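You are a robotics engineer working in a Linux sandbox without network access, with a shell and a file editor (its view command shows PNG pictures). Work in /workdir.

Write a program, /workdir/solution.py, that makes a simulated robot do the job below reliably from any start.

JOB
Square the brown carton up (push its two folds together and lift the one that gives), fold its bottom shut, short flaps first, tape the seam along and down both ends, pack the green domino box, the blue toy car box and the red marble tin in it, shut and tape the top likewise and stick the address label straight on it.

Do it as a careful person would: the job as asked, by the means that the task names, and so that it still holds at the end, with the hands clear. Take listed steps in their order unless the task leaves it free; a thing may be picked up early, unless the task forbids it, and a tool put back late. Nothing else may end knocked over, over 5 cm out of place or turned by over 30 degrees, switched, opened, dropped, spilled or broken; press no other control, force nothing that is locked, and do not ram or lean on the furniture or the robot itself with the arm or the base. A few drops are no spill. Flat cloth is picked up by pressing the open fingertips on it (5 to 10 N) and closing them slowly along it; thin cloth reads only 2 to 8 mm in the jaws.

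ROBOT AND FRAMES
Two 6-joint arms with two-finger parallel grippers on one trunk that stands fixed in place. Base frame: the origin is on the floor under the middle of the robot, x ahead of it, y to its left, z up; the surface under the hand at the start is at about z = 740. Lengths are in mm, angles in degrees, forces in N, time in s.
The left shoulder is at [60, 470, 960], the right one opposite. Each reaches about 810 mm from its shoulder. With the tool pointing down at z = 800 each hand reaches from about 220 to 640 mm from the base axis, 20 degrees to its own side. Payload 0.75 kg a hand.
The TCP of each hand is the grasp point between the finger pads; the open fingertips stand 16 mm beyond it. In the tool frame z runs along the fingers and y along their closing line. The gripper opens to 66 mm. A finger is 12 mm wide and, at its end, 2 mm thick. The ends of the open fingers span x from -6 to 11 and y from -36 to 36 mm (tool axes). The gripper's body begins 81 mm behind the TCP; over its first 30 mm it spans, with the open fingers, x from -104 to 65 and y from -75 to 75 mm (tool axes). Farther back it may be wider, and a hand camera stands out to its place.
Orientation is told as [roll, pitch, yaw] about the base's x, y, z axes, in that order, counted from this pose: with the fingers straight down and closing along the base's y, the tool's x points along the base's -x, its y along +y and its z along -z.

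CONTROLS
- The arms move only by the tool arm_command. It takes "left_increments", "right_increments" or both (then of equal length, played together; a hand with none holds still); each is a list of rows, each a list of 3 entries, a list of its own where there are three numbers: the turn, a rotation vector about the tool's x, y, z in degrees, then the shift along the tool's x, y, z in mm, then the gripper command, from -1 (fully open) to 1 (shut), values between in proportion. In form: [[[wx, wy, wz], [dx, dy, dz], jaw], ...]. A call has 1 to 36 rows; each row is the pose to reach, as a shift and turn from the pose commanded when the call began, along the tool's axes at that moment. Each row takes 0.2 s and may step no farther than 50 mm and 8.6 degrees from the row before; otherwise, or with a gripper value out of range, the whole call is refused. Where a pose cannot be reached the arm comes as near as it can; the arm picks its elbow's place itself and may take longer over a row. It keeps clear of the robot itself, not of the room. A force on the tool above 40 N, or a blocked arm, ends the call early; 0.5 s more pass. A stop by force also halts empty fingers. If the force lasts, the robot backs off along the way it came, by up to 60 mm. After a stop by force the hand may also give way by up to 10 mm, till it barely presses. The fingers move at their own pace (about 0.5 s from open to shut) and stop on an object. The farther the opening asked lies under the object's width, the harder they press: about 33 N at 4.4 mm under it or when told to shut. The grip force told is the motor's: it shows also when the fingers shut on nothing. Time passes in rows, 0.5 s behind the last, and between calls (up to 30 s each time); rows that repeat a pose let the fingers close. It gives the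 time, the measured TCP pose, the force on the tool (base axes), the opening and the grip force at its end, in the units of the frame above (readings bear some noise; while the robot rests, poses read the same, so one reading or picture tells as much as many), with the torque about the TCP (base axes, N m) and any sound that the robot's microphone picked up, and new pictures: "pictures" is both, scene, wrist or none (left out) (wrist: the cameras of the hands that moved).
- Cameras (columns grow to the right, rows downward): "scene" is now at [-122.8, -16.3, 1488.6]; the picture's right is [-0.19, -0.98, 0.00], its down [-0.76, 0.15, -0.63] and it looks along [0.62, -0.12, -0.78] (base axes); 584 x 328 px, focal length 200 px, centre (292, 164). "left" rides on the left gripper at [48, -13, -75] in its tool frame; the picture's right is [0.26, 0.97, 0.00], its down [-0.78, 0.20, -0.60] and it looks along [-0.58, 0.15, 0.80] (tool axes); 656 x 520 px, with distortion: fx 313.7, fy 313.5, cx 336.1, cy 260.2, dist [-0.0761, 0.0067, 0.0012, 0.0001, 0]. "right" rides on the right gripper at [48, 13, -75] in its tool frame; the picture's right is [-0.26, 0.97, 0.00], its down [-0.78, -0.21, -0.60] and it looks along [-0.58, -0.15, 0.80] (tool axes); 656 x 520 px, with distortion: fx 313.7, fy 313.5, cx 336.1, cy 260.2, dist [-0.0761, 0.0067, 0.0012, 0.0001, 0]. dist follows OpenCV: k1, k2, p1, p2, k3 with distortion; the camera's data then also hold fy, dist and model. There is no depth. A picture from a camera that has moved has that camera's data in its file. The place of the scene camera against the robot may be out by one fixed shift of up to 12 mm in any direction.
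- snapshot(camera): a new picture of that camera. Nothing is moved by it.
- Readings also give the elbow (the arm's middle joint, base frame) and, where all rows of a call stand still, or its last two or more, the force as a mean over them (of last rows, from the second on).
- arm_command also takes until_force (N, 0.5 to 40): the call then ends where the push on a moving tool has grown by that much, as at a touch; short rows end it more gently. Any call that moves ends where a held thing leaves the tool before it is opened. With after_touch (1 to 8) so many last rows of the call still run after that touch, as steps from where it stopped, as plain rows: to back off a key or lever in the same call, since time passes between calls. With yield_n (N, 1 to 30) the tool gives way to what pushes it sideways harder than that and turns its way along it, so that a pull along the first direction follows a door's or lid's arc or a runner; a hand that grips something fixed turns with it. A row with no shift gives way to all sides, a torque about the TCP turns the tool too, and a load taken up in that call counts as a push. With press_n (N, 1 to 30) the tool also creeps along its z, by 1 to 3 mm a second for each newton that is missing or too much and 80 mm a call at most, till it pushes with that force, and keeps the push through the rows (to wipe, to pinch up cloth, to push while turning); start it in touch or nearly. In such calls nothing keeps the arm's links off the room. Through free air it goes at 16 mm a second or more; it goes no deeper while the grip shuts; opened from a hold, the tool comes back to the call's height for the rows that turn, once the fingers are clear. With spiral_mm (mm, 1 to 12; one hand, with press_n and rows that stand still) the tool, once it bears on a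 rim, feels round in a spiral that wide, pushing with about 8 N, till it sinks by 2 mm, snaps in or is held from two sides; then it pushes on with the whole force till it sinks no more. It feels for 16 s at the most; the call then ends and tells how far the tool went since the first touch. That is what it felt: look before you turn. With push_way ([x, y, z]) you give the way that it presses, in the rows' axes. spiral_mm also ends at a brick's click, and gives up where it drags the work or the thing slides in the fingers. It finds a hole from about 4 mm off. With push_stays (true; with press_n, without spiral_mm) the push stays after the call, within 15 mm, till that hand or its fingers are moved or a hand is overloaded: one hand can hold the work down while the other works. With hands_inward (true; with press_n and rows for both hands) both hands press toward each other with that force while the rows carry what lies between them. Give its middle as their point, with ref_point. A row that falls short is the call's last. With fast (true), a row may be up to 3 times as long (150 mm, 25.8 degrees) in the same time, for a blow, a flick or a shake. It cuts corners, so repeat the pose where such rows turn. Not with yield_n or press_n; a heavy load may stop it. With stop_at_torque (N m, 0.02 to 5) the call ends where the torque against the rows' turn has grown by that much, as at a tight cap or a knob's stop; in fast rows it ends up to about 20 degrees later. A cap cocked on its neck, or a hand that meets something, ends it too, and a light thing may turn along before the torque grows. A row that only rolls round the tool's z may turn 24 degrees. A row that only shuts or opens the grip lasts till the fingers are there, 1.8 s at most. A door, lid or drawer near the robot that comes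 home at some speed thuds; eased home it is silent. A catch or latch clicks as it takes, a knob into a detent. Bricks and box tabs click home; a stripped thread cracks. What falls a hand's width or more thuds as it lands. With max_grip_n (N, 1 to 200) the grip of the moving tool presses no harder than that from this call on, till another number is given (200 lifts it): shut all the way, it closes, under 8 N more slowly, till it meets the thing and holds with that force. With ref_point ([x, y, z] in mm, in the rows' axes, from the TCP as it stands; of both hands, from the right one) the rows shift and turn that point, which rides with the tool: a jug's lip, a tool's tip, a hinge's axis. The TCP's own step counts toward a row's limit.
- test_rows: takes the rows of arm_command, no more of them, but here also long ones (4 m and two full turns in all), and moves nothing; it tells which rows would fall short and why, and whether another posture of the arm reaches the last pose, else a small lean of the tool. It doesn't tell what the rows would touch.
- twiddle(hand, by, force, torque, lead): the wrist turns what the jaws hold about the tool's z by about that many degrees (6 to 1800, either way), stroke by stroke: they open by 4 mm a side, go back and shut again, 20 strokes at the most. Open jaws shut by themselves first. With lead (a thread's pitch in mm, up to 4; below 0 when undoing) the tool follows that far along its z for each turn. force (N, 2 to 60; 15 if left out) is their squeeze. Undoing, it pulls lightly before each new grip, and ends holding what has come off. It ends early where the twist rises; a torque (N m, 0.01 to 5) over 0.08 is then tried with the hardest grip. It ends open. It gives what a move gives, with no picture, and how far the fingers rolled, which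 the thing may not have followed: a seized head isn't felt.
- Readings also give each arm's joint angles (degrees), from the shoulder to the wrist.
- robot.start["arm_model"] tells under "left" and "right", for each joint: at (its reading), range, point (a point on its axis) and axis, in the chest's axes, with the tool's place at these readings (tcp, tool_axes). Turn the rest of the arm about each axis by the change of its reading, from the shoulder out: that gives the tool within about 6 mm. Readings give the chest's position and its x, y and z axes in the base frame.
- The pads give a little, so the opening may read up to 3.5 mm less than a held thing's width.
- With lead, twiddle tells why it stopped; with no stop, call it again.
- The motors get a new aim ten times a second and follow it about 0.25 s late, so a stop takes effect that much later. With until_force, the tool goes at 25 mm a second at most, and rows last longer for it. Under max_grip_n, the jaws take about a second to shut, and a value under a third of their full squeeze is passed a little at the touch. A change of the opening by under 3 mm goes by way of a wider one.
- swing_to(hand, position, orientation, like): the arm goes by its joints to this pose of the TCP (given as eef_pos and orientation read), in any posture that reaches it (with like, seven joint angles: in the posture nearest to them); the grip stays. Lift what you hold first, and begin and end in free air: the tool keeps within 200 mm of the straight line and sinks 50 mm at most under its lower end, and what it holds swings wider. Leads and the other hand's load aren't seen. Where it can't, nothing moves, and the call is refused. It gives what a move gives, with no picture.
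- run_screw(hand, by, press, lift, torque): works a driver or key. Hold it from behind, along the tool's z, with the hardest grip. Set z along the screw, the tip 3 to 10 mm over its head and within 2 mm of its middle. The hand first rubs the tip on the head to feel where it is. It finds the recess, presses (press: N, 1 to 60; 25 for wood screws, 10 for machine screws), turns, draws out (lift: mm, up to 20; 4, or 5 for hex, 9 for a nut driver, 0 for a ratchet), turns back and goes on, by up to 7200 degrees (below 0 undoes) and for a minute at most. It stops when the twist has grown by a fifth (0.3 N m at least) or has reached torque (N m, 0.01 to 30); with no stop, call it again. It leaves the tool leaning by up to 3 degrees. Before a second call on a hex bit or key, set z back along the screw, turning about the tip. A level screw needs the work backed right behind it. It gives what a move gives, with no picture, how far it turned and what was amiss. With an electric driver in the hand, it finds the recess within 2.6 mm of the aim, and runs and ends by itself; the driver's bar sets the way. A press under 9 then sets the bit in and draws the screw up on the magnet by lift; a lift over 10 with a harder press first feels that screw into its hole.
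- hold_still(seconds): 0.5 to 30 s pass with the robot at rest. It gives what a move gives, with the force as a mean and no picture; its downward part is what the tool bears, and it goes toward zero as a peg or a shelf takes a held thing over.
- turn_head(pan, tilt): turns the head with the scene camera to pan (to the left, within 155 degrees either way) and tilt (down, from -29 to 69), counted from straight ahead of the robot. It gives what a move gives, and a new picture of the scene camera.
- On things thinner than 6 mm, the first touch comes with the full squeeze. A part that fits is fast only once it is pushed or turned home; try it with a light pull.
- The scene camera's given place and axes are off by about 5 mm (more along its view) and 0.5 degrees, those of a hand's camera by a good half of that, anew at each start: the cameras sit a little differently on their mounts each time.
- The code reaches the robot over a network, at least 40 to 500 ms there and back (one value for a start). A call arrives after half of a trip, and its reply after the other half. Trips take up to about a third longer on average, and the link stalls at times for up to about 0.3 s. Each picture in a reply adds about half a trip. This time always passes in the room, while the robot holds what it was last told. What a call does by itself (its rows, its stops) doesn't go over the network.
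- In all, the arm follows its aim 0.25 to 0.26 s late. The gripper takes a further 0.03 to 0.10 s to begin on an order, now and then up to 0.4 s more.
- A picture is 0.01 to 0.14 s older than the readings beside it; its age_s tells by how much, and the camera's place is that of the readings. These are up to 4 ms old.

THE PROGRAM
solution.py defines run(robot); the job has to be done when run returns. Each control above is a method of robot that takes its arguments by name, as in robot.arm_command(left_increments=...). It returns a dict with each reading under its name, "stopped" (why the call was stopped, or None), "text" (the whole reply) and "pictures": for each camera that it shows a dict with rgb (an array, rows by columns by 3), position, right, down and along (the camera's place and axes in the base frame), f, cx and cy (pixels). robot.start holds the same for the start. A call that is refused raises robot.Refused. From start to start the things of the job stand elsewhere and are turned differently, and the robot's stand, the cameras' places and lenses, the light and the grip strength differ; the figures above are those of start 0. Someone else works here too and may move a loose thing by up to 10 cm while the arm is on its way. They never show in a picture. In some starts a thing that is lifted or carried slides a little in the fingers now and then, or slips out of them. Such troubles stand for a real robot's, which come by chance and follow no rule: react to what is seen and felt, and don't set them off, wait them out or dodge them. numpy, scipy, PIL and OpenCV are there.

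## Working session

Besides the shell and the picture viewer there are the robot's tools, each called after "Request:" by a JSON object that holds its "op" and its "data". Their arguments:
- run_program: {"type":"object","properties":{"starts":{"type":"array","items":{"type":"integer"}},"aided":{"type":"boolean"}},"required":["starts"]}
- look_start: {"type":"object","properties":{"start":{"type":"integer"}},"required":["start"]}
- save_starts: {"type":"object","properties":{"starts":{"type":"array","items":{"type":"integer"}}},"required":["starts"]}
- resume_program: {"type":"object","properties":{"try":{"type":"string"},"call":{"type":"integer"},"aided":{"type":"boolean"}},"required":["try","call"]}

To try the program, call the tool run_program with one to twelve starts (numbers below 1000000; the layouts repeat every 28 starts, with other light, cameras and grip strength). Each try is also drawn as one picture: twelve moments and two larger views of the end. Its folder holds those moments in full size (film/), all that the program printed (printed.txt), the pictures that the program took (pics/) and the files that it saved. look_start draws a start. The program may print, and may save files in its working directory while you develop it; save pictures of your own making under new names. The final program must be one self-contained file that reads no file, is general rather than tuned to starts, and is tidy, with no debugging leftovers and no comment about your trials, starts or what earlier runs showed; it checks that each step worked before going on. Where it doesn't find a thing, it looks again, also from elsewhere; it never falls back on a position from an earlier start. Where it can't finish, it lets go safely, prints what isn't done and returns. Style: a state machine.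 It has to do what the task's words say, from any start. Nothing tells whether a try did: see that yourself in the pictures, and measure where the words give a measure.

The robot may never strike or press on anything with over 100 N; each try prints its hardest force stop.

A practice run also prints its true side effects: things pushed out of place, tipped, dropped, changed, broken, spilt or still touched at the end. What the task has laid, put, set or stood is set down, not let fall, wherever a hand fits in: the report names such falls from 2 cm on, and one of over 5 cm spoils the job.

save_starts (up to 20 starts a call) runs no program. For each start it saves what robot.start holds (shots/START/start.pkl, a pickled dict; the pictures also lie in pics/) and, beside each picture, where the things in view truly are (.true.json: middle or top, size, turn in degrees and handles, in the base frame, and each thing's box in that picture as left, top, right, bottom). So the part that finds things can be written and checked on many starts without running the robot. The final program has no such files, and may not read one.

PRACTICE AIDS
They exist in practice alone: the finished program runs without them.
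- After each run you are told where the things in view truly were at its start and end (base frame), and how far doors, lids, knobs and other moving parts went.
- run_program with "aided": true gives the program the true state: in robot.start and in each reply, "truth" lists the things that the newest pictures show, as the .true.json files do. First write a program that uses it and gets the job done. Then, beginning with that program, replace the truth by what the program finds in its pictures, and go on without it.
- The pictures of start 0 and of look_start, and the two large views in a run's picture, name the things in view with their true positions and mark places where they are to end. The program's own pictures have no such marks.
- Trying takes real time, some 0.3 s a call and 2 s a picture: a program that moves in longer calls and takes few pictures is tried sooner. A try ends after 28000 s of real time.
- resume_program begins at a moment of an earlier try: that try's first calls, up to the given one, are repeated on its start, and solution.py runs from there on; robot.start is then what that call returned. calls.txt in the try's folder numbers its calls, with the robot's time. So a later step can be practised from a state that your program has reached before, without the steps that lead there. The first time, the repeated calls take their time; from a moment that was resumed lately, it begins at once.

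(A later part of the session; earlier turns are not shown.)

Request:
{"op": "run_program", "data": {"starts": [6,5,17,24,27,25,13,3,15,19,22,20], "aided": true}}

```text
start 6: the program ran to its end; ended at 1276 s after 507 calls; force stops 0; side effects: none; picture: runs/084_start6/film.png
truly, at the start (base frame, mm): brown carton middle [505.0, -45.0, 742.0], turned -90.0 degrees; green domino box middle [533.0, 184.0, 758.0], turned 86.0 degrees; brown carton inside top [460.0, -45.0, 828.0], turned -90.0 degrees; blue toy car box middle [426.0, 251.0, 760.0], turned 177.0 degrees; red marble tin middle [410.0, -420.0, 766.0], turned -90.0 degrees; address label middle [623.0, 190.0, 815.0], turned -90.0 degrees; brown carton left bottom flap middle [415.0, -10.0, 749.0], turned to 0.0 degrees (shut 90.0, open 0.0); brown carton back bottom flap middle [411.0, -215.0, 752.0], turned to 0.0 degrees (shut 90.0, open 0.0); brown carton front bottom flap middle [411.0, -45.0, 742.0], turned to 0.0 degrees (shut 90.0, open 0.0); brown carton left wall middle [505.0, -10.0, 749.0], turned to 2.0 degrees (shut 90.0, open 0.0); brown carton back wall middle [505.0, -215.0, 752.0], turned to 178.0 degrees (shut 90.0, open 0.0); brown carton left top flap middle [595.0, -10.0, 749.0], turned to 0.0 degrees (shut 90.0, open 0.0); brown carton back top flap middle [599.0, -215.0, 752.0], turned to 0.0 degrees (shut 90.0, open 0.0); label feeder middle [656.0, 190.0, 777.0], turned -90.0 degrees; brown carton front top flap middle [599.0, -45.0, 742.0], turned to 0.0 degrees (shut 90.0, open 0.0)
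truly, at the end (base frame, mm): brown carton middle [355.0, -146.0, 792.0], turned 139.0 degrees; address label middle [406.0, -79.0, 845.0], turned -131.0 degrees; red tape gun middle [568.0, -463.0, 769.0], turned 11.0 degrees; brown carton left top flap middle [469.0, -131.0, 838.0], turned to 90.9 degrees (shut 90.0, open 0.0); brown carton left wall middle [502.0, -159.0, 792.0], turned to 88.5 degrees (shut 90.0, open 0.0); brown carton front top flap middle [383.0, -114.0, 843.0], turned to 90.3 degrees (shut 90.0, open 0.0)
truly, parts that move: brown carton left bottom flap turns from 90 (shut) to 0 (open) degrees: 0 at the start, 0 to 167.4 on the way, 89.8 at the end; brown carton back bottom flap turns from 90 (shut) to 0 (open) degrees: 0 at the start, 0 to 90.6 on the way, 90 at the end; brown carton front bottom flap turns from 90 (shut) to 0 (open) degrees: 0 at the start, 0 to 90.9 on the way, 90.3 at the end; brown carton left wall turns from 90 (shut) to 0 (open) degrees: 2 at the start, 2 to 135 on the way, 88.5 at the end; brown carton back wall turns from 90 (shut) to 0 (open) degrees: 178 at the start, 45 to 178 on the way, 91.5 at the end; brown carton left top flap turns from 90 (shut) to 0 (open) degrees: 0 at the start, 0 to 161.6 on the way, 90.9 at the end; brown carton back top flap turns from 90 (shut) to 0 (open) degrees: 0 at the start, -3.5 to 90.3 on the way, 90.1 at the end; brown carton front top flap turns from 90 (shut) to 0 (open) degrees: 0 at the start, 0 to 90.3 on the way, 90.3 at the end

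start 5: the program ran to its end; ended at 1183 s after 488 calls; force stops 0; side effects: none; picture: runs/084_start5/film.png
truly, at the start (base frame, mm): brown carton middle [415.0, -71.0, 742.0], turned -104.0 degrees; green domino box middle [364.0, 148.0, 758.0], turned -13.0 degrees; brown carton inside top [372.0, -60.0, 828.0], turned -104.0 degrees; blue toy car box middle [412.0, 276.0, 760.0], turned 46.0 degrees; red marble tin middle [280.0, -436.0, 766.0], turned 13.0 degrees; address label middle [583.0, 155.0, 815.0], turned -67.0 degrees; brown carton back bottom flap middle [283.0, -213.0, 752.0], turned to 0.0 degrees (shut 90.0, open 0.0); brown carton back wall middle [375.0, -236.0, 752.0], turned to 178.0 degrees (shut 90.0, open 0.0); brown carton front bottom flap middle [324.0, -48.0, 742.0], turned to 0.0 degrees (shut 90.0, open 0.0); brown carton left bottom flap middle [336.0, -15.0, 749.0], turned to 0.0 degrees (shut 90.0, open 0.0); brown carton left wall middle [423.0, -37.0, 749.0], turned to 2.0 degrees (shut 90.0, open 0.0); brown carton back top flap middle [466.0, -258.0, 752.0], turned to 0.0 degrees (shut 90.0, open 0.0); brown carton front top flap middle [506.0, -93.0, 742.0], turned to 0.0 degrees (shut 90.0, open 0.0); brown carton left top flap middle [511.0, -58.0, 749.0], turned to 0.0 degrees (shut 90.0, open 0.0); leaflet middle [714.0, -150.0, 873.0], turned -97.0 degrees
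truly, at the end (base frame, mm): brown carton middle [339.0, -141.0, 792.0], turned 139.0 degrees; address label middle [388.0, -72.0, 845.0], turned -130.0 degrees; red tape gun middle [508.0, -451.0, 769.0], turned 8.0 degrees; brown carton left top flap middle [453.0, -127.0, 839.0], turned to 90.3 degrees (shut 90.0, open 0.0); brown carton left wall middle [486.0, -154.0, 792.0], turned to 88.9 degrees (shut 90.0, open 0.0); brown carton front top flap middle [367.0, -108.0, 843.0], turned to 90.3 degrees (shut 90.0, open 0.0)
truly, parts that move: brown carton back bottom flap turns from 90 (shut) to 0 (open) degrees: 0 at the start, 0 to 90.6 on the way, 90 at the end; brown carton back wall turns from 90 (shut) to 0 (open) degrees: 178 at the start, 45 to 178 on the way, 91.1 at the end; brown carton front bottom flap turns from 90 (shut) to 0 (open) degrees: 0 at the start, 0 to 90.8 on the way, 90 at the end; brown carton left bottom flap turns from 90 (shut) to 0 (open) degrees: 0 at the start, 0 to 155.3 on the way, 89.8 at the end; brown carton left wall turns from 90 (shut) to 0 (open) degrees: 2 at the start, 2 to 135 on the way, 88.9 at the end; brown carton back top flap turns from 90 (shut) to 0 (open) degrees: 0 at the start, -2.7 to 90.3 on the way, 90.1 at the end; brown carton front top flap turns from 90 (shut) to 0 (open) degrees: 0 at the start, -0.7 to 90.3 on the way, 90.3 at the end; brown carton left top flap turns from 90 (shut) to 0 (open) degrees: 0 at the start, 0 to 159.4 on the way, 90.3 at the end

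start 17: the program ran to its end; ended at 1188 s after 507 calls; force stops 0; side effects: none; picture: runs/084_start17/film.png
truly, at the start (base frame, mm): brown carton middle [455.0, -45.0, 742.0], turned -90.0 degrees; green domino box middle [387.0, 144.0, 758.0], turned -4.0 degrees; brown carton inside top [410.0, -45.0, 828.0], turned -90.0 degrees; blue toy car box middle [458.0, 235.0, 760.0], turned -162.0 degrees; red marble tin middle [307.0, -471.0, 766.0], turned 158.0 degrees; address label middle [573.0, 190.0, 815.0], turned -90.0 degrees; brown carton back bottom flap middle [361.0, -215.0, 752.0], turned to 0.0 degrees (shut 90.0, open 0.0); brown carton front bottom flap middle [361.0, -45.0, 742.0], turned to 0.0 degrees (shut 90.0, open 0.0); brown carton left bottom flap middle [365.0, -10.0, 749.0], turned to 0.0 degrees (shut 90.0, open 0.0); brown carton back wall middle [455.0, -215.0, 752.0], turned to 178.0 degrees (shut 90.0, open 0.0); brown carton left wall middle [455.0, -10.0, 749.0], turned to 2.0 degrees (shut 90.0, open 0.0); brown carton back top flap middle [549.0, -215.0, 752.0], turned to 0.0 degrees (shut 90.0, open 0.0); brown carton front top flap middle [549.0, -45.0, 742.0], turned to 0.0 degrees (shut 90.0, open 0.0); brown carton left top flap middle [545.0, -10.0, 749.0], turned to 0.0 degrees (shut 90.0, open 0.0); label feeder middle [606.0, 190.0, 777.0], turned -90.0 degrees
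truly, at the end (base frame, mm): brown carton middle [332.0, -147.0, 792.0], turned 138.0 degrees; address label middle [385.0, -80.0, 845.0], turned -132.0 degrees; red tape gun middle [521.0, -459.0, 769.0], turned 17.0 degrees; brown carton left top flap middle [446.0, -133.0, 836.0], turned to 94.2 degrees (shut 90.0, open 0.0); brown carton left wall middle [479.0, -161.0, 792.0], turned to 88.5 degrees (shut 90.0, open 0.0); brown carton front top flap middle [361.0, -114.0, 843.0], turned to 90.3 degrees (shut 90.0, open 0.0); label feeder middle [606.0, 190.0, 777.0], turned -90.0 degrees
truly, parts that move: brown carton back bottom flap turns from 90 (shut) to 0 (open) degrees: 0 at the start, 0 to 90.5 on the way, 90 at the end; brown carton front bottom flap turns from 90 (shut) to 0 (open) degrees: 0 at the start, 0 to 90.8 on the way, 90.2 at the end; brown carton left bottom flap turns from 90 (shut) to 0 (open) degrees: 0 at the start, 0 to 156.9 on the way, 89.8 at the end; brown carton back wall turns from 90 (shut) to 0 (open) degrees: 178 at the start, 45 to 178 on the way, 91.5 at the end; brown carton left wall turns from 90 (shut) to 0 (open) degrees: 2 at the start, 2 to 135 on the way, 88.5 at the end; brown carton back top flap turns from 90 (shut) to 0 (open) degrees: 0 at the start, -2.3 to 90.3 on the way, 90.1 at the end; brown carton front top flap turns from 90 (shut) to 0 (open) degrees: 0 at the start, -0.2 to 90.5 on the way, 90.3 at the end; brown carton left top flap turns from 90 (shut) to 0 (open) degrees: 0 at the start, 0 to 163.5 on the way, 94.2 at the end

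start 24: the program ran to its end; ended at 740 s after 314 calls; force stops 4, the hardest at 41 N; side effects: pc label is still touched; picture: runs/084_start24/film.png
truly, at the start (base frame, mm): brown carton middle [410.0, -173.0, 742.0], turned -78.0 degrees; green domino box middle [337.0, 189.0, 758.0], turned 91.0 degrees; brown carton inside top [366.0, -182.0, 828.0], turned -78.0 degrees; blue toy car box middle [245.0, 227.0, 760.0], turned -74.0 degrees; red marble tin middle [249.0, -373.0, 766.0], turned -83.0 degrees; address label middle [481.0, 166.0, 815.0], turned -106.0 degrees; label feeder middle [513.0, 156.0, 777.0], turned -106.0 degrees; brown carton left wall middle [403.0, -139.0, 749.0], turned to 2.0 degrees (shut 90.0, open 0.0); brown carton left bottom flap middle [315.0, -157.0, 749.0], turned to 0.0 degrees (shut 90.0, open 0.0); brown carton left top flap middle [491.0, -121.0, 749.0], turned to 0.0 degrees (shut 90.0, open 0.0); brown carton back bottom flap middle [352.0, -358.0, 752.0], turned to 0.0 degrees (shut 90.0, open 0.0); brown carton back wall middle [444.0, -340.0, 752.0], turned to 178.0 degrees (shut 90.0, open 0.0); brown carton front bottom flap middle [318.0, -192.0, 742.0], turned to 0.0 degrees (shut 90.0, open 0.0); brown carton front top flap middle [502.0, -154.0, 742.0], turned to 0.0 degrees (shut 90.0, open 0.0); brown carton back top flap middle [536.0, -321.0, 752.0], turned to 0.0 degrees (shut 90.0, open 0.0); red tape gun middle [509.0, -516.0, 769.0], turned -8.0 degrees
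truly, at the end (base frame, mm): brown carton middle [334.0, -139.0, 792.0], turned 139.0 degrees; green domino box middle [407.0, 150.0, 758.0], turned 85.0 degrees; brown carton inside top [391.0, -73.0, 748.0], turned 139.0 degrees; blue toy car box middle [245.0, 227.0, 760.0], turned -74.0 degrees; red marble tin middle [249.0, -373.0, 766.0], turned -83.0 degrees; address label middle [481.0, 165.0, 815.0], turned -106.0 degrees; label feeder middle [513.0, 156.0, 777.0], turned -106.0 degrees; brown carton back wall middle [444.0, -5.0, 792.0], turned to 91.5 degrees (shut 90.0, open 0.0); brown carton back top flap middle [444.0, -6.0, 886.0], turned to 1.0 degrees (shut 90.0, open 0.0); brown carton right wall middle [297.0, 8.0, 792.0], turned to 88.5 degrees (shut 90.0, open 0.0); brown carton right top flap middle [297.0, 7.0, 882.0], turned to 0.0 degrees (shut 90.0, open 0.0); brown carton front top flap middle [334.0, -139.0, 886.0], turned to -0.3 degrees (shut 90.0, open 0.0); brown carton right bottom flap middle [330.0, -20.0, 746.0], turned to 90.0 degrees (shut 90.0, open 0.0); brown carton back bottom flap middle [416.0, -38.0, 742.0], turned to 90.2 degrees (shut 90.0, open 0.0); brown carton left top flap middle [482.0, -152.0, 882.0], turned to 0.0 degrees (shut 90.0, open 0.0); brown carton front bottom flap middle [362.0, -106.0, 742.0], turned to 90.2 degrees (shut 90.0, open 0.0)
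truly, parts that move: brown carton left wall turns from 90 (shut) to 0 (open) degrees: 2 at the start, 2 to 135 on the way, 88.5 at the end; brown carton left bottom flap turns from 90 (shut) to 0 (open) degrees: 0 at the start, 0 to 153 on the way, 90 at the end; brown carton left top flap turns from 90 (shut) to 0 (open) degrees: 0 at the start, 0 to 0 on the way, 0 at the end; brown carton back bottom flap turns from 90 (shut) to 0 (open) degrees: 0 at the start, 0 to 90.4 on the way, 90.2 at the end; brown carton back wall turns from 90 (shut) to 0 (open) degrees: 178 at the start, 45 to 178 on the way, 91.5 at the end; brown carton front bottom flap turns from 90 (shut) to 0 (open) degrees: 0 at the start, 0 to 90.6 on the way, 90.2 at the end; brown carton front top flap turns from 90 (shut) to 0 (open) degrees: 0 at the start, -0.3 to 6.7 on the way, -0.3 at the end; brown carton back top flap turns from 90 (shut) to 0 (open) degrees: 0 at the start, -2.8 to 1.8 on the way, 1 at the end

start 27: the program ran to its end; ended at 1132 s after 489 calls; force stops 0; side effects: none; picture: runs/084_start27/film.png
truly, at the start (base frame, mm): brown carton middle [499.0, -114.0, 742.0], turned -92.0 degrees; green domino box middle [513.0, 105.0, 758.0], turned -180.0 degrees; brown carton inside top [454.0, -112.0, 828.0], turned -92.0 degrees; blue toy car box middle [533.0, 242.0, 760.0], turned 91.0 degrees; red marble tin middle [353.0, -465.0, 766.0], turned -23.0 degrees; address label middle [623.0, 140.0, 815.0], turned -90.0 degrees; brown carton front bottom flap middle [405.0, -110.0, 742.0], turned to 0.0 degrees (shut 90.0, open 0.0); brown carton back bottom flap middle [399.0, -280.0, 752.0], turned to 0.0 degrees (shut 90.0,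 open 0.0); brown carton left bottom flap middle [410.0, -75.0, 749.0], turned to 0.0 degrees (shut 90.0, open 0.0); brown carton back wall middle [492.0, -283.0, 752.0], turned to 178.0 degrees (shut 90.0, open 0.0); brown carton left wall middle [500.0, -78.0, 749.0], turned to 2.0 degrees (shut 90.0, open 0.0); brown carton front top flap middle [592.0, -117.0, 742.0], turned to 0.0 degrees (shut 90.0, open 0.0); brown carton back top flap middle [586.0, -287.0, 752.0], turned to 0.0 degrees (shut 90.0, open 0.0); brown carton left top flap middle [590.0, -82.0, 749.0], turned to 0.0 degrees (shut 90.0, open 0.0); label feeder middle [656.0, 140.0, 777.0], turned -90.0 degrees
truly, at the end (base frame, mm): brown carton middle [348.0, -145.0, 792.0], turned 140.0 degrees; address label middle [399.0, -80.0, 845.0], turned -130.0 degrees; red tape gun middle [575.0, -511.0, 769.0], turned 11.0 degrees; brown carton left top flap middle [463.0, -130.0, 838.0], turned to 91.5 degrees (shut 90.0, open 0.0); brown carton left wall middle [496.0, -157.0, 792.0], turned to 89.0 degrees (shut 90.0, open 0.0); brown carton front top flap middle [376.0, -113.0, 843.0], turned to 90.3 degrees (shut 90.0, open 0.0)
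truly, parts that move: brown carton front bottom flap turns from 90 (shut) to 0 (open) degrees: 0 at the start, 0 to 90.9 on the way, 90.3 at the end; brown carton back bottom flap turns from 90 (shut) to 0 (open) degrees: 0 at the start, 0 to 90.7 on the way, 90 at the end; brown carton left bottom flap turns from 90 (shut) to 0 (open) degrees: 0 at the start, 0 to 160.7 on the way, 89.8 at the end; brown carton back wall turns from 90 (shut) to 0 (open) degrees: 178 at the start, 45 to 178 on the way, 91 at the end; brown carton left wall turns from 90 (shut) to 0 (open) degrees: 2 at the start, 2 to 135 on the way, 89 at the end; brown carton front top flap turns from 90 (shut) to 0 (open) degrees: 0 at the start, -0.3 to 90.4 on the way, 90.3 at the end; brown carton back top flap turns from 90 (shut) to 0 (open) degrees: 0 at the start, -4.4 to 90.3 on the way, 90.1 at the end; brown carton left top flap turns from 90 (shut) to 0 (open) degrees: 0 at the start, 0 to 162.6 on the way, 91.5 at the end

start 25: the program ran to its end; ended at 1076 s after 470 calls; force stops 0; side effects: none; picture: runs/084_start25/film.png
truly, at the start (base frame, mm): green domino box middle [492.0, 203.0, 758.0], turned 16.0 degrees; brown carton inside top [460.0, -45.0, 828.0], turned -90.0 degrees; blue toy car box middle [572.0, 318.0, 760.0], turned 139.0 degrees; red marble tin middle [410.0, -420.0, 766.0], turned -90.0 degrees; address label middle [623.0, 190.0, 815.0], turned -90.0 degrees; brown carton back bottom flap middle [411.0, -215.0, 752.0], turned to 0.0 degrees (shut 90.0, open 0.0); brown carton front bottom flap middle [411.0, -45.0, 742.0], turned to 0.0 degrees (shut 90.0, open 0.0); brown carton left bottom flap middle [415.0, -10.0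, 749.0], turned to 0.0 degrees (shut 90.0, open 0.0); brown carton back wall middle [505.0, -215.0, 752.0], turned to 178.0 degrees (shut 90.0, open 0.0); brown carton left wall middle [505.0, -10.0, 749.0], turned to 2.0 degrees (shut 90.0, open 0.0); brown carton back top flap middle [599.0, -215.0, 752.0], turned to 0.0 degrees (shut 90.0, open 0.0); brown carton front top flap middle [599.0, -45.0, 742.0], turned to 0.0 degrees (shut 90.0, open 0.0); brown carton left top flap middle [595.0, -10.0, 749.0], turned to 0.0 degrees (shut 90.0, open 0.0)
truly, at the end (base frame, mm): brown carton middle [347.0, -147.0, 792.0], turned 138.0 degrees; address label middle [400.0, -84.0, 845.0], turned -133.0 degrees; red tape gun middle [582.0, -466.0, 769.0], turned 10.0 degrees; brown carton left top flap middle [462.0, -135.0, 839.0], turned to 90.0 degrees (shut 90.0, open 0.0); brown carton left wall middle [495.0, -164.0, 792.0], turned to 89.5 degrees (shut 90.0, open 0.0); brown carton front top flap middle [375.0, -115.0, 843.0], turned to 90.3 degrees (shut 90.0, open 0.0); label feeder middle [656.0, 190.0, 777.0], turned -90.0 degrees
truly, parts that move: brown carton back bottom flap turns from 90 (shut) to 0 (open) degrees: 0 at the start, 0 to 90.6 on the way, 90.1 at the end; brown carton front bottom flap turns from 90 (shut) to 0 (open) degrees: 0 at the start, 0 to 90.7 on the way, 90.2 at the end; brown carton left bottom flap turns from 90 (shut) to 0 (open) degrees: 0 at the start, 0 to 149.5 on the way, 89.8 at the end; brown carton back wall turns from 90 (shut) to 0 (open) degrees: 178 at the start, 45 to 178 on the way, 90.5 at the end; brown carton left wall turns from 90 (shut) to 0 (open) degrees: 2 at the start, 2 to 135 on the way, 89.5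 at the end; brown carton back top flap turns from 90 (shut) to 0 (open) degrees: 0 at the start, -5.1 to 90.3 on the way, 90.1 at the end; brown carton front top flap turns from 90 (shut) to 0 (open) degrees: 0 at the start, -1 to 90.3 on the way, 90.3 at the end; brown carton left top flap turns from 90 (shut) to 0 (open) degrees: 0 at the start, 0 to 158.7 on the way, 90 at the end

start 13: the program ran to its end; ended at 1179 s after 495 calls; force stops 0; side effects: none; picture: runs/084_start13/film.png
truly, at the start (base frame, mm): brown carton middle [403.0, -53.0, 742.0], turned -91.0 degrees; green domino box middle [320.0, 163.0, 758.0], turned -16.0 degrees; brown carton inside top [359.0, -52.0, 828.0], turned -91.0 degrees; blue toy car box middle [394.0, 300.0, 760.0], turned -134.0 degrees; red marble tin middle [368.0, -395.0, 766.0], turned -118.0 degrees; address label middle [534.0, 209.0, 815.0], turned -61.0 degrees; brown carton front bottom flap middle [309.0, -51.0, 742.0], turned to 0.0 degrees (shut 90.0, open 0.0); brown carton back bottom flap middle [306.0, -221.0, 752.0], turned to 0.0 degrees (shut 90.0, open 0.0); brown carton left bottom flap middle [314.0, -16.0, 749.0], turned to 0.0 degrees (shut 90.0, open 0.0); brown carton back wall middle [400.0, -222.0, 752.0], turned to 178.0 degrees (shut 90.0, open 0.0); brown carton left wall middle [404.0, -17.0, 749.0], turned to 2.0 degrees (shut 90.0, open 0.0); brown carton front top flap middle [497.0, -54.0, 742.0], turned to 0.0 degrees (shut 90.0, open 0.0); brown carton back top flap middle [494.0, -224.0, 752.0], turned to 0.0 degrees (shut 90.0, open 0.0); brown carton left top flap middle [494.0, -19.0, 749.0], turned to 0.0 degrees (shut 90.0, open 0.0); label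 feeder middle [562.0, 225.0, 777.0], turned -61.0 degrees; leaflet middle [735.0, -102.0, 873.0], turned -87.0 degrees
truly, at the end (base frame, mm): brown carton middle [333.0, -139.0, 792.0], turned 139.0 degrees; address label middle [387.0, -74.0, 845.0], turned -130.0 degrees; brown carton back top flap middle [418.0, -40.0, 843.0], turned to 90.1 degrees (shut 90.0, open 0.0); brown carton right top flap middle [330.0, -22.0, 839.0], turned to 89.9 degrees (shut 90.0, open 0.0); brown carton back wall middle [447.0, -7.0, 792.0], turned to 89.9 degrees (shut 90.0, open 0.0); brown carton front top flap middle [361.0, -106.0, 843.0], turned to 90.2 degrees (shut 90.0, open 0.0); brown carton right wall middle [297.0, 6.0, 792.0], turned to 90.1 degrees (shut 90.0, open 0.0); brown carton left top flap middle [450.0, -124.0, 839.0], turned to 89.9 degrees (shut 90.0, open 0.0); brown carton back bottom flap middle [418.0, -40.0, 742.0], turned to 90.0 degrees (shut 90.0, open 0.0); red tape gun middle [437.0, -520.0, 769.0], turned 14.0 degrees; brown carton left wall middle [483.0, -152.0, 792.0], turned to 90.1 degrees (shut 90.0, open 0.0); label feeder middle [563.0, 225.0, 777.0], turned -61.0 degrees; leaflet middle [735.0, -102.0, 873.0], turned -87.0 degrees
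truly, parts that move: brown carton front bottom flap turns from 90 (shut) to 0 (open) degrees: 0 at the start, 0 to 90.8 on the way, 90.2 at the end; brown carton back bottom flap turns from 90 (shut) to 0 (open) degrees: 0 at the start, 0 to 90.6 on the way, 90 at the end; brown carton left bottom flap turns from 90 (shut) to 0 (open) degrees: 0 at the start, 0 to 150.5 on the way, 89.8 at the end; brown carton back wall turns from 90 (shut) to 0 (open) degrees: 178 at the start, 45 to 178 on the way, 89.9 at the end; brown carton left wall turns from 90 (shut) to 0 (open) degrees: 2 at the start, 2 to 135 on the way, 90.1 at the end; brown carton front top flap turns from 90 (shut) to 0 (open) degrees: 0 at the start, 0 to 90.3 on the way, 90.2 at the end; brown carton back top flap turns from 90 (shut) to 0 (open) degrees: 0 at the start, -3.4 to 90.3 on the way, 90.1 at the end; brown carton left top flap turns from 90 (shut) to 0 (open) degrees: 0 at the start, 0 to 157.6 on the way, 89.9 at the end

start 3: the program ran to its end; ended at 1199 s after 518 calls; force stops 0; side effects: none; picture: runs/084_start3/film.png
truly, at the start (base frame, mm): brown carton middle [428.0, -24.0, 742.0], turned -80.0 degrees; green domino box middle [480.0, 151.0, 758.0], turned -5.0 degrees; brown carton inside top [384.0, -32.0, 828.0], turned -80.0 degrees; blue toy car box middle [446.0, 323.0, 760.0], turned 109.0 degrees; red marble tin middle [402.0, -407.0, 766.0], turned -79.0 degrees; address label middle [624.0, 171.0, 815.0], turned -98.0 degrees; brown carton back bottom flap middle [365.0, -208.0, 752.0], turned to 0.0 degrees (shut 90.0, open 0.0); brown carton left bottom flap middle [333.0, -5.0, 749.0], turned to 0.0 degrees (shut 90.0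, open 0.0); brown carton back wall middle [457.0, -192.0, 752.0], turned to 178.0 degrees (shut 90.0, open 0.0); brown carton front bottom flap middle [335.0, -40.0, 742.0], turned to 0.0 degrees (shut 90.0, open 0.0); brown carton left wall middle [422.0, 10.0, 749.0], turned to 2.0 degrees (shut 90.0, open 0.0); brown carton left top flap middle [510.0, 26.0, 749.0], turned to 0.0 degrees (shut 90.0, open 0.0); brown carton back top flap middle [550.0, -175.0, 752.0], turned to 0.0 degrees (shut 90.0, open 0.0); brown carton front top flap middle [520.0, -8.0, 742.0], turned to 0.0 degrees (shut 90.0, open 0.0); label feeder middle [656.0, 167.0, 777.0], turned -98.0 degrees
truly, at the end (base frame, mm): brown carton middle [351.0, -144.0, 792.0], turned 139.0 degrees; address label middle [405.0, -78.0, 845.0], turned -130.0 degrees; red tape gun middle [634.0, -416.0, 769.0], turned 16.0 degrees; brown carton left top flap middle [468.0, -130.0, 838.0], turned to 91.5 degrees (shut 90.0, open 0.0); brown carton left wall middle [500.0, -158.0, 792.0], turned to 89.9 degrees (shut 90.0, open 0.0); brown carton front top flap middle [380.0, -111.0, 843.0], turned to 90.2 degrees (shut 90.0, open 0.0)
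truly, parts that move: brown carton back bottom flap turns from 90 (shut) to 0 (open) degrees: 0 at the start, 0 to 90.8 on the way, 90.1 at the end; brown carton left bottom flap turns from 90 (shut) to 0 (open) degrees: 0 at the start, 0 to 150.7 on the way, 89.8 at the end; brown carton back wall turns from 90 (shut) to 0 (open) degrees: 178 at the start, 45 to 178 on the way, 90.1 at the end; brown carton front bottom flap turns from 90 (shut) to 0 (open) degrees: 0 at the start, 0 to 90.8 on the way, 90.3 at the end; brown carton left wall turns from 90 (shut) to 0 (open) degrees: 2 at the start, 2 to 135 on the way, 89.9 at the end; brown carton left top flap turns from 90 (shut) to 0 (open) degrees: 0 at the start, 0 to 163.4 on the way, 91.5 at the end; brown carton back top flap turns from 90 (shut) to 0 (open) degrees: 0 at the start, -4.4 to 90.3 on the way, 90.1 at the end; brown carton front top flap turns from 90 (shut) to 0 (open) degrees: 0 at the start, -0.5 to 90.6 on the way, 90.2 at the end

start 15: the program ran to its end; ended at 1351 s after 489 calls; force stops 0; side effects: none; picture: runs/084_start15/film.png
truly, at the start (base frame, mm): brown carton middle [505.0, -45.0, 742.0], turned -90.0 degrees; green domino box middle [483.0, 185.0, 758.0], turned -8.0 degrees; brown carton inside top [460.0, -45.0, 828.0], turned -90.0 degrees; blue toy car box middle [543.0, 305.0, 760.0], turned 71.0 degrees; red marble tin middle [410.0, -420.0, 766.0], turned -90.0 degrees; address label middle [623.0, 190.0, 815.0], turned -90.0 degrees; brown carton back bottom flap middle [411.0, -215.0, 752.0], turned to 0.0 degrees (shut 90.0, open 0.0); brown carton front bottom flap middle [411.0, -45.0, 742.0], turned to 0.0 degrees (shut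 90.0, open 0.0); brown carton left bottom flap middle [415.0, -10.0, 749.0], turned to 0.0 degrees (shut 90.0, open 0.0); brown carton back wall middle [505.0, -215.0, 752.0], turned to 178.0 degrees (shut 90.0, open 0.0); brown carton left wall middle [505.0, -10.0, 749.0], turned to 2.0 degrees (shut 90.0, open 0.0); brown carton back top flap middle [599.0, -215.0, 752.0], turned to 0.0 degrees (shut 90.0, open 0.0); brown carton front top flap middle [599.0, -45.0, 742.0], turned to 0.0 degrees (shut 90.0, open 0.0); brown carton left top flap middle [595.0, -10.0, 749.0], turned to 0.0 degrees (shut 90.0, open 0.0); label feeder middle [656.0, 190.0, 777.0], turned -90.0 degrees
truly, at the end (base frame, mm): brown carton middle [347.0, -142.0, 792.0], turned 139.0 degrees; address label middle [398.0, -78.0, 845.0], turned -131.0 degrees; red tape gun middle [572.0, -466.0, 769.0], turned 11.0 degrees; brown carton left top flap middle [462.0, -127.0, 835.0], turned to 95.5 degrees (shut 90.0, open 0.0); brown carton left wall middle [495.0, -155.0, 792.0], turned to 89.0 degrees (shut 90.0, open 0.0); brown carton front top flap middle [376.0, -109.0, 843.0], turned to 90.2 degrees (shut 90.0, open 0.0)
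truly, parts that move: brown carton back bottom flap turns from 90 (shut) to 0 (open) degrees: 0 at the start, 0 to 90.6 on the way, 90 at the end; brown carton front bottom flap turns from 90 (shut) to 0 (open) degrees: 0 at the start, 0 to 90.7 on the way, 90.2 at the end; brown carton left bottom flap turns from 90 (shut) to 0 (open) degrees: 0 at the start, 0 to 156.5 on the way, 89.8 at the end; brown carton back wall turns from 90 (shut) to 0 (open) degrees: 178 at the start, 45 to 178 on the way, 91 at the end; brown carton left wall turns from 90 (shut) to 0 (open) degrees: 2 at the start, 2 to 135 on the way, 89 at the end; brown carton back top flap turns from 90 (shut) to 0 (open) degrees: 0 at the start, -2.6 to 90.3 on the way, 90.1 at the end; brown carton front top flap turns from 90 (shut) to 0 (open) degrees: 0 at the start, -1 to 90.5 on the way, 90.2 at the end; brown carton left top flap turns from 90 (shut) to 0 (open) degrees: 0 at the start, 0 to 162.2 on the way, 95.5 at the end

start 19: the program ran to its end; ended at 1196 s after 493 calls; force stops 0; side effects: none; picture: runs/084_start19/film.png
truly, at the start (base frame, mm): green domino box middle [459.0, 188.0, 758.0], turned 26.0 degrees; brown carton inside top [434.0, -51.0, 828.0], turned -90.0 degrees; blue toy car box middle [559.0, 314.0, 760.0], turned 18.0 degrees; red marble tin middle [385.0, -421.0, 766.0], turned -101.0 degrees; address label middle [586.0, 173.0, 815.0], turned -95.0 degrees; brown carton back bottom flap middle [385.0, -221.0, 752.0], turned to 0.0 degrees (shut 90.0, open 0.0); brown carton back wall middle [478.0, -221.0, 752.0], turned to 178.0 degrees (shut 90.0, open 0.0); brown carton front bottom flap middle [385.0, -51.0, 742.0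], turned to 0.0 degrees (shut 90.0, open 0.0); brown carton back top flap middle [572.0, -222.0, 752.0], turned to 0.0 degrees (shut 90.0, open 0.0); brown carton left bottom flap middle [389.0, -16.0, 749.0], turned to 0.0 degrees (shut 90.0, open 0.0); brown carton left wall middle [479.0, -16.0, 749.0], turned to 2.0 degrees (shut 90.0, open 0.0); brown carton front top flap middle [573.0, -52.0, 742.0], turned to 0.0 degrees (shut 90.0, open 0.0); brown carton left top flap middle [569.0, -17.0, 749.0], turned to 0.0 degrees (shut 90.0, open 0.0); red tape gun middle [574.0, -437.0, 769.0], turned 27.0 degrees
truly, at the end (base frame, mm): brown carton middle [350.0, -146.0, 792.0], turned 140.0 degrees; address label middle [400.0, -85.0, 845.0], turned -130.0 degrees; red tape gun middle [577.0, -436.0, 769.0], turned 27.0 degrees; brown carton left top flap middle [467.0, -131.0, 839.0], turned to 89.9 degrees (shut 90.0, open 0.0); brown carton left wall middle [500.0, -158.0, 792.0], turned to 90.1 degrees (shut 90.0, open 0.0); brown carton front top flap middle [378.0, -113.0, 843.0], turned to 90.2 degrees (shut 90.0, open 0.0)
truly, parts that move: brown carton back bottom flap turns from 90 (shut) to 0 (open) degrees: 0 at the start, 0 to 90.8 on the way, 90.1 at the end; brown carton back wall turns from 90 (shut) to 0 (open) degrees: 178 at the start, 45 to 178 on the way, 89.9 at the end; brown carton front bottom flap turns from 90 (shut) to 0 (open) degrees: 0 at the start, 0 to 90.8 on the way, 90.3 at the end; brown carton back top flap turns from 90 (shut) to 0 (open) degrees: 0 at the start, -4.6 to 90.3 on the way, 90.2 at the end; brown carton left bottom flap turns from 90 (shut) to 0 (open) degrees: 0 at the start, 0 to 148 on the way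, 89.8 at the end; brown carton left wall turns from 90 (shut) to 0 (open) degrees: 2 at the start, 2 to 135 on the way, 90.1 at the end; brown carton front top flap turns from 90 (shut) to 0 (open) degrees: 0 at the start, -0.4 to 90.3 on the way, 90.2 at the end; brown carton left top flap turns from 90 (shut) to 0 (open) degrees: 0 at the start, 0 to 156.7 on the way, 89.9 at the end

start 22: the program ran to its end; ended at 1211 s after 478 calls; force stops 0; side effects: none; picture: runs/084_start22/film.png
truly, at the start (base frame, mm): brown carton middle [395.0, -69.0, 742.0], turned -68.0 degrees; green domino box middle [337.0, 212.0, 758.0], turned 74.0 degrees; brown carton inside top [354.0, -86.0, 828.0], turned -68.0 degrees; blue toy car box middle [405.0, 358.0, 760.0], turned 138.0 degrees; red marble tin middle [311.0, -384.0, 766.0], turned -68.0 degrees; address label middle [530.0, 257.0, 815.0], turned -104.0 degrees; brown carton left top flap middle [465.0, -2.0, 749.0], turned to 0.0 degrees (shut 90.0, open 0.0); label feeder middle [562.0, 249.0, 777.0], turned -104.0 degrees; brown carton left bottom flap middle [298.0, -71.0, 749.0], turned to 0.0 degrees (shut 90.0, open 0.0); brown carton front bottom flap middle [308.0, -105.0, 742.0], turned to 0.0 degrees (shut 90.0, open 0.0); brown carton left wall middle [381.0, -36.0, 749.0], turned to 2.0 degrees (shut 90.0, open 0.0); brown carton front top flap middle [482.0, -33.0, 742.0], turned to 0.0 degrees (shut 90.0, open 0.0); brown carton back bottom flap middle [373.0, -262.0, 752.0], turned to 0.0 degrees (shut 90.0, open 0.0); brown carton back wall middle [460.0, -226.0, 752.0], turned to 178.0 degrees (shut 90.0, open 0.0); brown carton back top flap middle [546.0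, -190.0, 752.0], turned to 0.0 degrees (shut 90.0, open 0.0); leaflet middle [761.0, 23.0, 873.0], turned -88.0 degrees
truly, at the end (base frame, mm): brown carton middle [326.0, -142.0, 792.0], turned 140.0 degrees; address label middle [377.0, -76.0, 845.0], turned -129.0 degrees; red tape gun middle [554.0, -429.0, 769.0], turned 8.0 degrees; label feeder middle [562.0, 249.0, 777.0], turned -104.0 degrees; brown carton left top flap middle [440.0, -125.0, 839.0], turned to 90.0 degrees (shut 90.0, open 0.0); brown carton left wall middle [474.0, -152.0, 792.0], turned to 89.1 degrees (shut 90.0, open 0.0); brown carton front top flap middle [353.0, -108.0, 843.0], turned to 90.3 degrees (shut 90.0, open 0.0)
truly, parts that move: brown carton left top flap turns from 90 (shut) to 0 (open) degrees: 0 at the start, 0 to 159.8 on the way, 90 at the end; brown carton left bottom flap turns from 90 (shut) to 0 (open) degrees: 0 at the start, 0 to 153.2 on the way, 89.8 at the end; brown carton front bottom flap turns from 90 (shut) to 0 (open) degrees: 0 at the start, 0 to 90.7 on the way, 90.2 at the end; brown carton left wall turns from 90 (shut) to 0 (open) degrees: 2 at the start, 2 to 135 on the way, 89.1 at the end; brown carton front top flap turns from 90 (shut) to 0 (open) degrees: 0 at the start, 0 to 90.3 on the way, 90.3 at the end; brown carton back bottom flap turns from 90 (shut) to 0 (open) degrees: 0 at the start, 0 to 90.5 on the way, 90 at the end; brown carton back wall turns from 90 (shut) to 0 (open) degrees: 178 at the start, 45 to 178 on the way, 90.9 at the end; brown carton back top flap turns from 90 (shut) to 0 (open) degrees: 0 at the start, -2.8 to 90.3 on the way, 90 at the end

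start 20: the program ran to its end; ended at 1185 s after 480 calls; force stops 0; side effects: none; picture: runs/084_start20/film.png
truly, at the start (base frame, mm): brown carton middle [455.0, -45.0, 742.0], turned -90.0 degrees; green domino box middle [445.0, 175.0, 758.0], turned 86.0 degrees; brown carton inside top [410.0, -45.0, 828.0], turned -90.0 degrees; blue toy car box middle [400.0, 340.0, 760.0], turned -144.0 degrees; red marble tin middle [360.0, -420.0, 766.0], turned -90.0 degrees; address label middle [573.0, 190.0, 815.0], turned -90.0 degrees; brown carton back bottom flap middle [361.0, -215.0, 752.0], turned to 0.0 degrees (shut 90.0, open 0.0); brown carton front bottom flap middle [361.0, -45.0, 742.0], turned to 0.0 degrees (shut 90.0, open 0.0); brown carton left bottom flap middle [365.0, -10.0, 749.0], turned to 0.0 degrees (shut 90.0, open 0.0); brown carton back wall middle [455.0, -215.0, 752.0], turned to 178.0 degrees (shut 90.0, open 0.0); brown carton left wall middle [455.0, -10.0, 749.0], turned to 2.0 degrees (shut 90.0, open 0.0); brown carton back top flap middle [549.0, -215.0, 752.0], turned to 0.0 degrees (shut 90.0, open 0.0); label feeder middle [606.0, 190.0, 777.0], turned -90.0 degrees; brown carton left top flap middle [545.0, -10.0, 749.0], turned to 0.0 degrees (shut 90.0, open 0.0); brown carton front top flap middle [549.0, -45.0, 742.0], turned to 0.0 degrees (shut 90.0, open 0.0)
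truly, at the end (base frame, mm): brown carton middle [333.0, -138.0, 792.0], turned 139.0 degrees; address label middle [385.0, -73.0, 845.0], turned -131.0 degrees; red tape gun middle [534.0, -512.0, 769.0], turned 13.0 degrees; brown carton left top flap middle [449.0, -125.0, 839.0], turned to 90.0 degrees (shut 90.0, open 0.0); brown carton left wall middle [481.0, -154.0, 792.0], turned to 89.8 degrees (shut 90.0, open 0.0); label feeder middle [606.0, 190.0, 777.0], turned -90.0 degrees; brown carton front top flap middle [361.0, -106.0, 843.0], turned to 90.3 degrees (shut 90.0, open 0.0)
truly, parts that move: brown carton back bottom flap turns from 90 (shut) to 0 (open) degrees: 0 at the start, 0 to 90.7 on the way, 90 at the end; brown carton front bottom flap turns from 90 (shut) to 0 (open) degrees: 0 at the start, 0 to 90.9 on the way, 90.3 at the end; brown carton left bottom flap turns from 90 (shut) to 0 (open) degrees: 0 at the start, 0 to 159.9 on the way, 89.8 at the end; brown carton back wall turns from 90 (shut) to 0 (open) degrees: 178 at the start, 45 to 178 on the way, 90.2 at the end; brown carton left wall turns from 90 (shut) to 0 (open) degrees: 2 at the start, 2 to 135 on the way, 89.8 at the end; brown carton back top flap turns from 90 (shut) to 0 (open) degrees: 0 at the start, -2.4 to 90.3 on the way, 90 at the end; brown carton left top flap turns from 90 (shut) to 0 (open) degrees: 0 at the start, 0 to 157.9 on the way, 90 at the end; brown carton front top flap turns from 90 (shut) to 0 (open) degrees: 0 at the start, -0.7 to 90.3 on the way, 90.3 at the end
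```

```bash
cd /workdir && tools/sum 084; W=170 tools/log 084 24 | tail -42
```

```text
3: lo sq83 up fb fs hs g T192 s72 ct to P256 <<pack: stopped in row 4 (left hand): the held thing left the tool; the commanded pose is now the measured one>> REC266 P277 P311 P345 ft376 hs g T436 s47 s72 ct L483 cl DONE lab [ -3  -3 105] 1/0 end518
5: lo sq70 up fb fs hs g T180 s72 ct to P244 P288 P317 ft347 hs g T406 s73 ct L454 cl DONE lab [ -7  -5 105] 1/0 end488
6: lo sq83 up fb fs hs g T194 s72 ct to P259 P307 P336 ft364 hs g T424 s72 ct L470 cl DONE lab [ -5  -4 105] -1/0 end507
13: lo sq81 up fb fs hs g T190 s73 ct to P255 P287 P319 ft349 hs g T412 s72 s73 ct L461 cl DONE lab [  0  -5 105] 0/0 end495
15: lo sq72 up fb fs hs g T183 s72 ct to P251 P282 P314 ft344 hs g T406 s72 ct L455 cl DONE lab [ -3  -5 105] 0/0 end489
17: lo sq82 up fb fs hs g T193 s72 ct to P257 P303 P332 ft360 hs g T423 s47 s72 ct L469 cl DONE lab [ -4  -5 105] -1/0 end507
19: lo sq83 up fb fs hs g T190 s72 ct to P256 (moved domino 262) P294 P324 ft354 hs g T412 s72 ct L457 cl DONE lab [ -2  -9 105] 0/0 end493
20: lo sq81 up fb fs hs g T190 s72 ct to P253 P282 P313 ft341 hs g T400 s71 <<tape: stopped in row 2 (right hand): the held thing left the tool; the commanded pose is now the measured one>> REC433 ct L446 cl DONE lab [ -4  -3 105] 0/1 end480
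22: lo sq72 up fb fs hs g T174 s72 ct to P237 P268 (moved toy 274) P310 ft338 hs g T397 s47 s71 s72 ct L444 cl DONE lab [ -3  -4 105] 1/1 end478
24: lo sq85 up fb fs hs g T186 s72 ct to P248 (moved domino 254) <<pack: stopped in row 4 (left hand): the force on the tool passed its limit at 41 N (the readings are from afte>> REC263 P273 <<pack: stopped in row 3 (left hand): the force on the tool passed its limit at 40 N (the readings are from afte>> REC280 P290 <<pack: stopped in row 3 (left hand): the force on the tool passed its limit at 40 N (the readings are from afte>> REC297 P307 <<pack: stopped in row 3 (left hand): the force on the tool passed its limit at 40 N (the readings are from afte>> REC314 end314
25: lo sq70 up fb fs hs g T173 s72 ct to P240 P268 P298 ft326 hs g T386 s47 s71 s72 ct L435 cl DONE lab [ -3  -4 105] -1/0 end470
27: lo sq72 up fb fs hs g T181 s72 ct to P248 P284 P317 ft346 hs g T404 s72 ct L452 cl DONE lab [ -4  -5 105] 0/0 end489
05:36:52
-- 084_start24
#49 t131 == make_room [414 -173] -79 [2] | [410 -173 742] -78 lw=2
#62 t152 == make_room [415 -149] -80 [2] | [411 -149 742] -80 lw=2
#62 t152 == loosen [415 -149] -80 [2] | [411 -149 742] -80 lw=2
#85 t189 == square [419 -148] -82 [9] | [415 -148 742] -81 lw=9
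#119 t259 == stand_up [437 -270] -82 [83] | [434 -269 742] -82 fb=1 lw=82
#134 t298 == fold_bottom_ends [390 -57] -91 [0 3 1 1 3] | [300 -59 876] -91 bt=2 fb=0 lw=91
#148 t337 == fold_sides [392 -68] -36 [3 95 95 -2 5] | [332 -138 876] -37 bt=-1 fb=0 ft=1 lb=100 lw=88 rb=101
#160 t374 == hold_shut [390 -65] -37 [2 95 95 49 50] | [333 -137 876] -37 bb=47 fb=47 ft=2 lb=88 lw=89 rb=93
#172 t403 confirm carton q0.88 s0.78 d [0 -11 0] [0 0 0] [2 95 95 90 90]
#172 t403 == fetch_gun [384 -74] -37 [2 95 95 90 90] | [328 -142 876] -37 bb=90 bt=-2 fb=90 ft=6 lb=95 lw=88 rb=94
#186 t440 == tape [384 -74] -37 [2 95 95 90 90] | [329 -141 876] -37 bb=90 bt=-2 fb=90 ft=5 lb=95 lw=89 rb=94
#211 t492 ! tape:1872 roll>move heard: snap
#227 t536 == check_tape [389 -70] -37 [1 95 95 87 87] | [330 -139 876] -37 bb=90 fb=90 ft=2 lb=91 lw=88 rb=93
#231 t549 -> turn_over 0.6 0.6 0.6 0.6 0.6 0.6 0.6 0.6 0.6 0.6 0.8 0.8 0.8 0.7 0.7 0.7 0.8 0.7 0.8 0.7 0.8 0.8 0.8 0.6 0.7 0.7
#231 t549 == turn_over [389 -70] -37 [1 95 95 90 90] | [330 -139 876] -37 bb=90 fb=90 ft=2 lb=91 lw=88 rb=93
#248 t603 == pack [395 -71] -41 [-1 0 2 0 6] | [334 -139 792] 139 bb=90 bt=1 fb=90 lb=90 lw=88 rb=90
#254 t618 has_moved domino box q0.99 s0.76 d [-34 -57 0] [0 0 -6] err [-2 0 0]
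#258 t629 confirm domino box q1.00 s0.90 d [-6 -13 0] [0 0 0] err [-1 3 0]
#258 t629 confirm toy car box q0.00 s0.00 d [0 0 0] [0 0 0] err [-1 2 0]
#263 t642 ! pack:1916 pick_up>glide stopped in row 4 (left hand): the force on the tool passed its limit at 41 N
pack: stopped in row 4 (left hand): the force on the tool passed its limit at 41 N
#263 t642 == recover [395 -71] -41 [-1 0 2 0 6] | [334 -139 792] 139 bb=90 bt=1 fb=90 lb=90 lw=88 rb=90
#273 t658 == pack [396 -70] -41 [-1 0 2 0 6] | [334 -139 792] 139 bb=90 bt=1 fb=90 lb=90 lw=88 rb=90
#275 t663 confirm toy car box q0.00 s0.00 d [0 0 0] [0 0 0] err [-1 2 0]
#280 t674 ! pack:1915 draw_out>pick_up stopped in row 3 (left hand): the force on the tool passed its limit at 40 N
pack: stopped in row 3 (left hand): the force on the tool passed its limit at 40 N
#280 t674 == recover [396 -70] -41 [-1 0 2 0 6] | [334 -139 792] 139 bb=90 bt=1 fb=90 lb=90 lw=88 rb=90
#290 t690 == pack [394 -70] -41 [-1 0 2 -1 6] | [334 -139 792] 139 bb=90 bt=1 fb=90 lb=90 lw=88 rb=90
#292 t695 confirm toy car box q0.00 s0.00 d [0 0 0] [0 0 0] err [-1 2 0]
#297 t707 ! pack:1915 draw_out>pick_up stopped in row 3 (left hand): the force on the tool passed its limit at 40 N
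pack: stopped in row 3 (left hand): the force on the tool passed its limit at 40 N
#297 t707 == recover [394 -70] -41 [-1 0 2 -1 6] | [334 -139 792] 139 bb=90 bt=1 fb=90 lb=90 lw=88 rb=90
#307 t723 == pack [395 -70] -41 [-1 0 2 -1 6] | [334 -139 792] 139 bb=90 bt=1 fb=90 lb=90 lw=88 rb=90
#309 t728 confirm toy car box q0.00 s0.00 d [0 0 0] [0 0 0] err [-1 2 0]
#314 t740 ! pack:1915 draw_out>pick_up stopped in row 3 (left hand): the force on the tool passed its limit at 40 N
pack: stopped in row 3 (left hand): the force on the tool passed its limit at 40 N
#314 t740 == recover [395 -70] -41 [-1 0 2 -1 6] | [334 -139 792] 139 bb=90 bt=1 fb=90 lb=90 lw=88 rb=90
#314 t740 end
```

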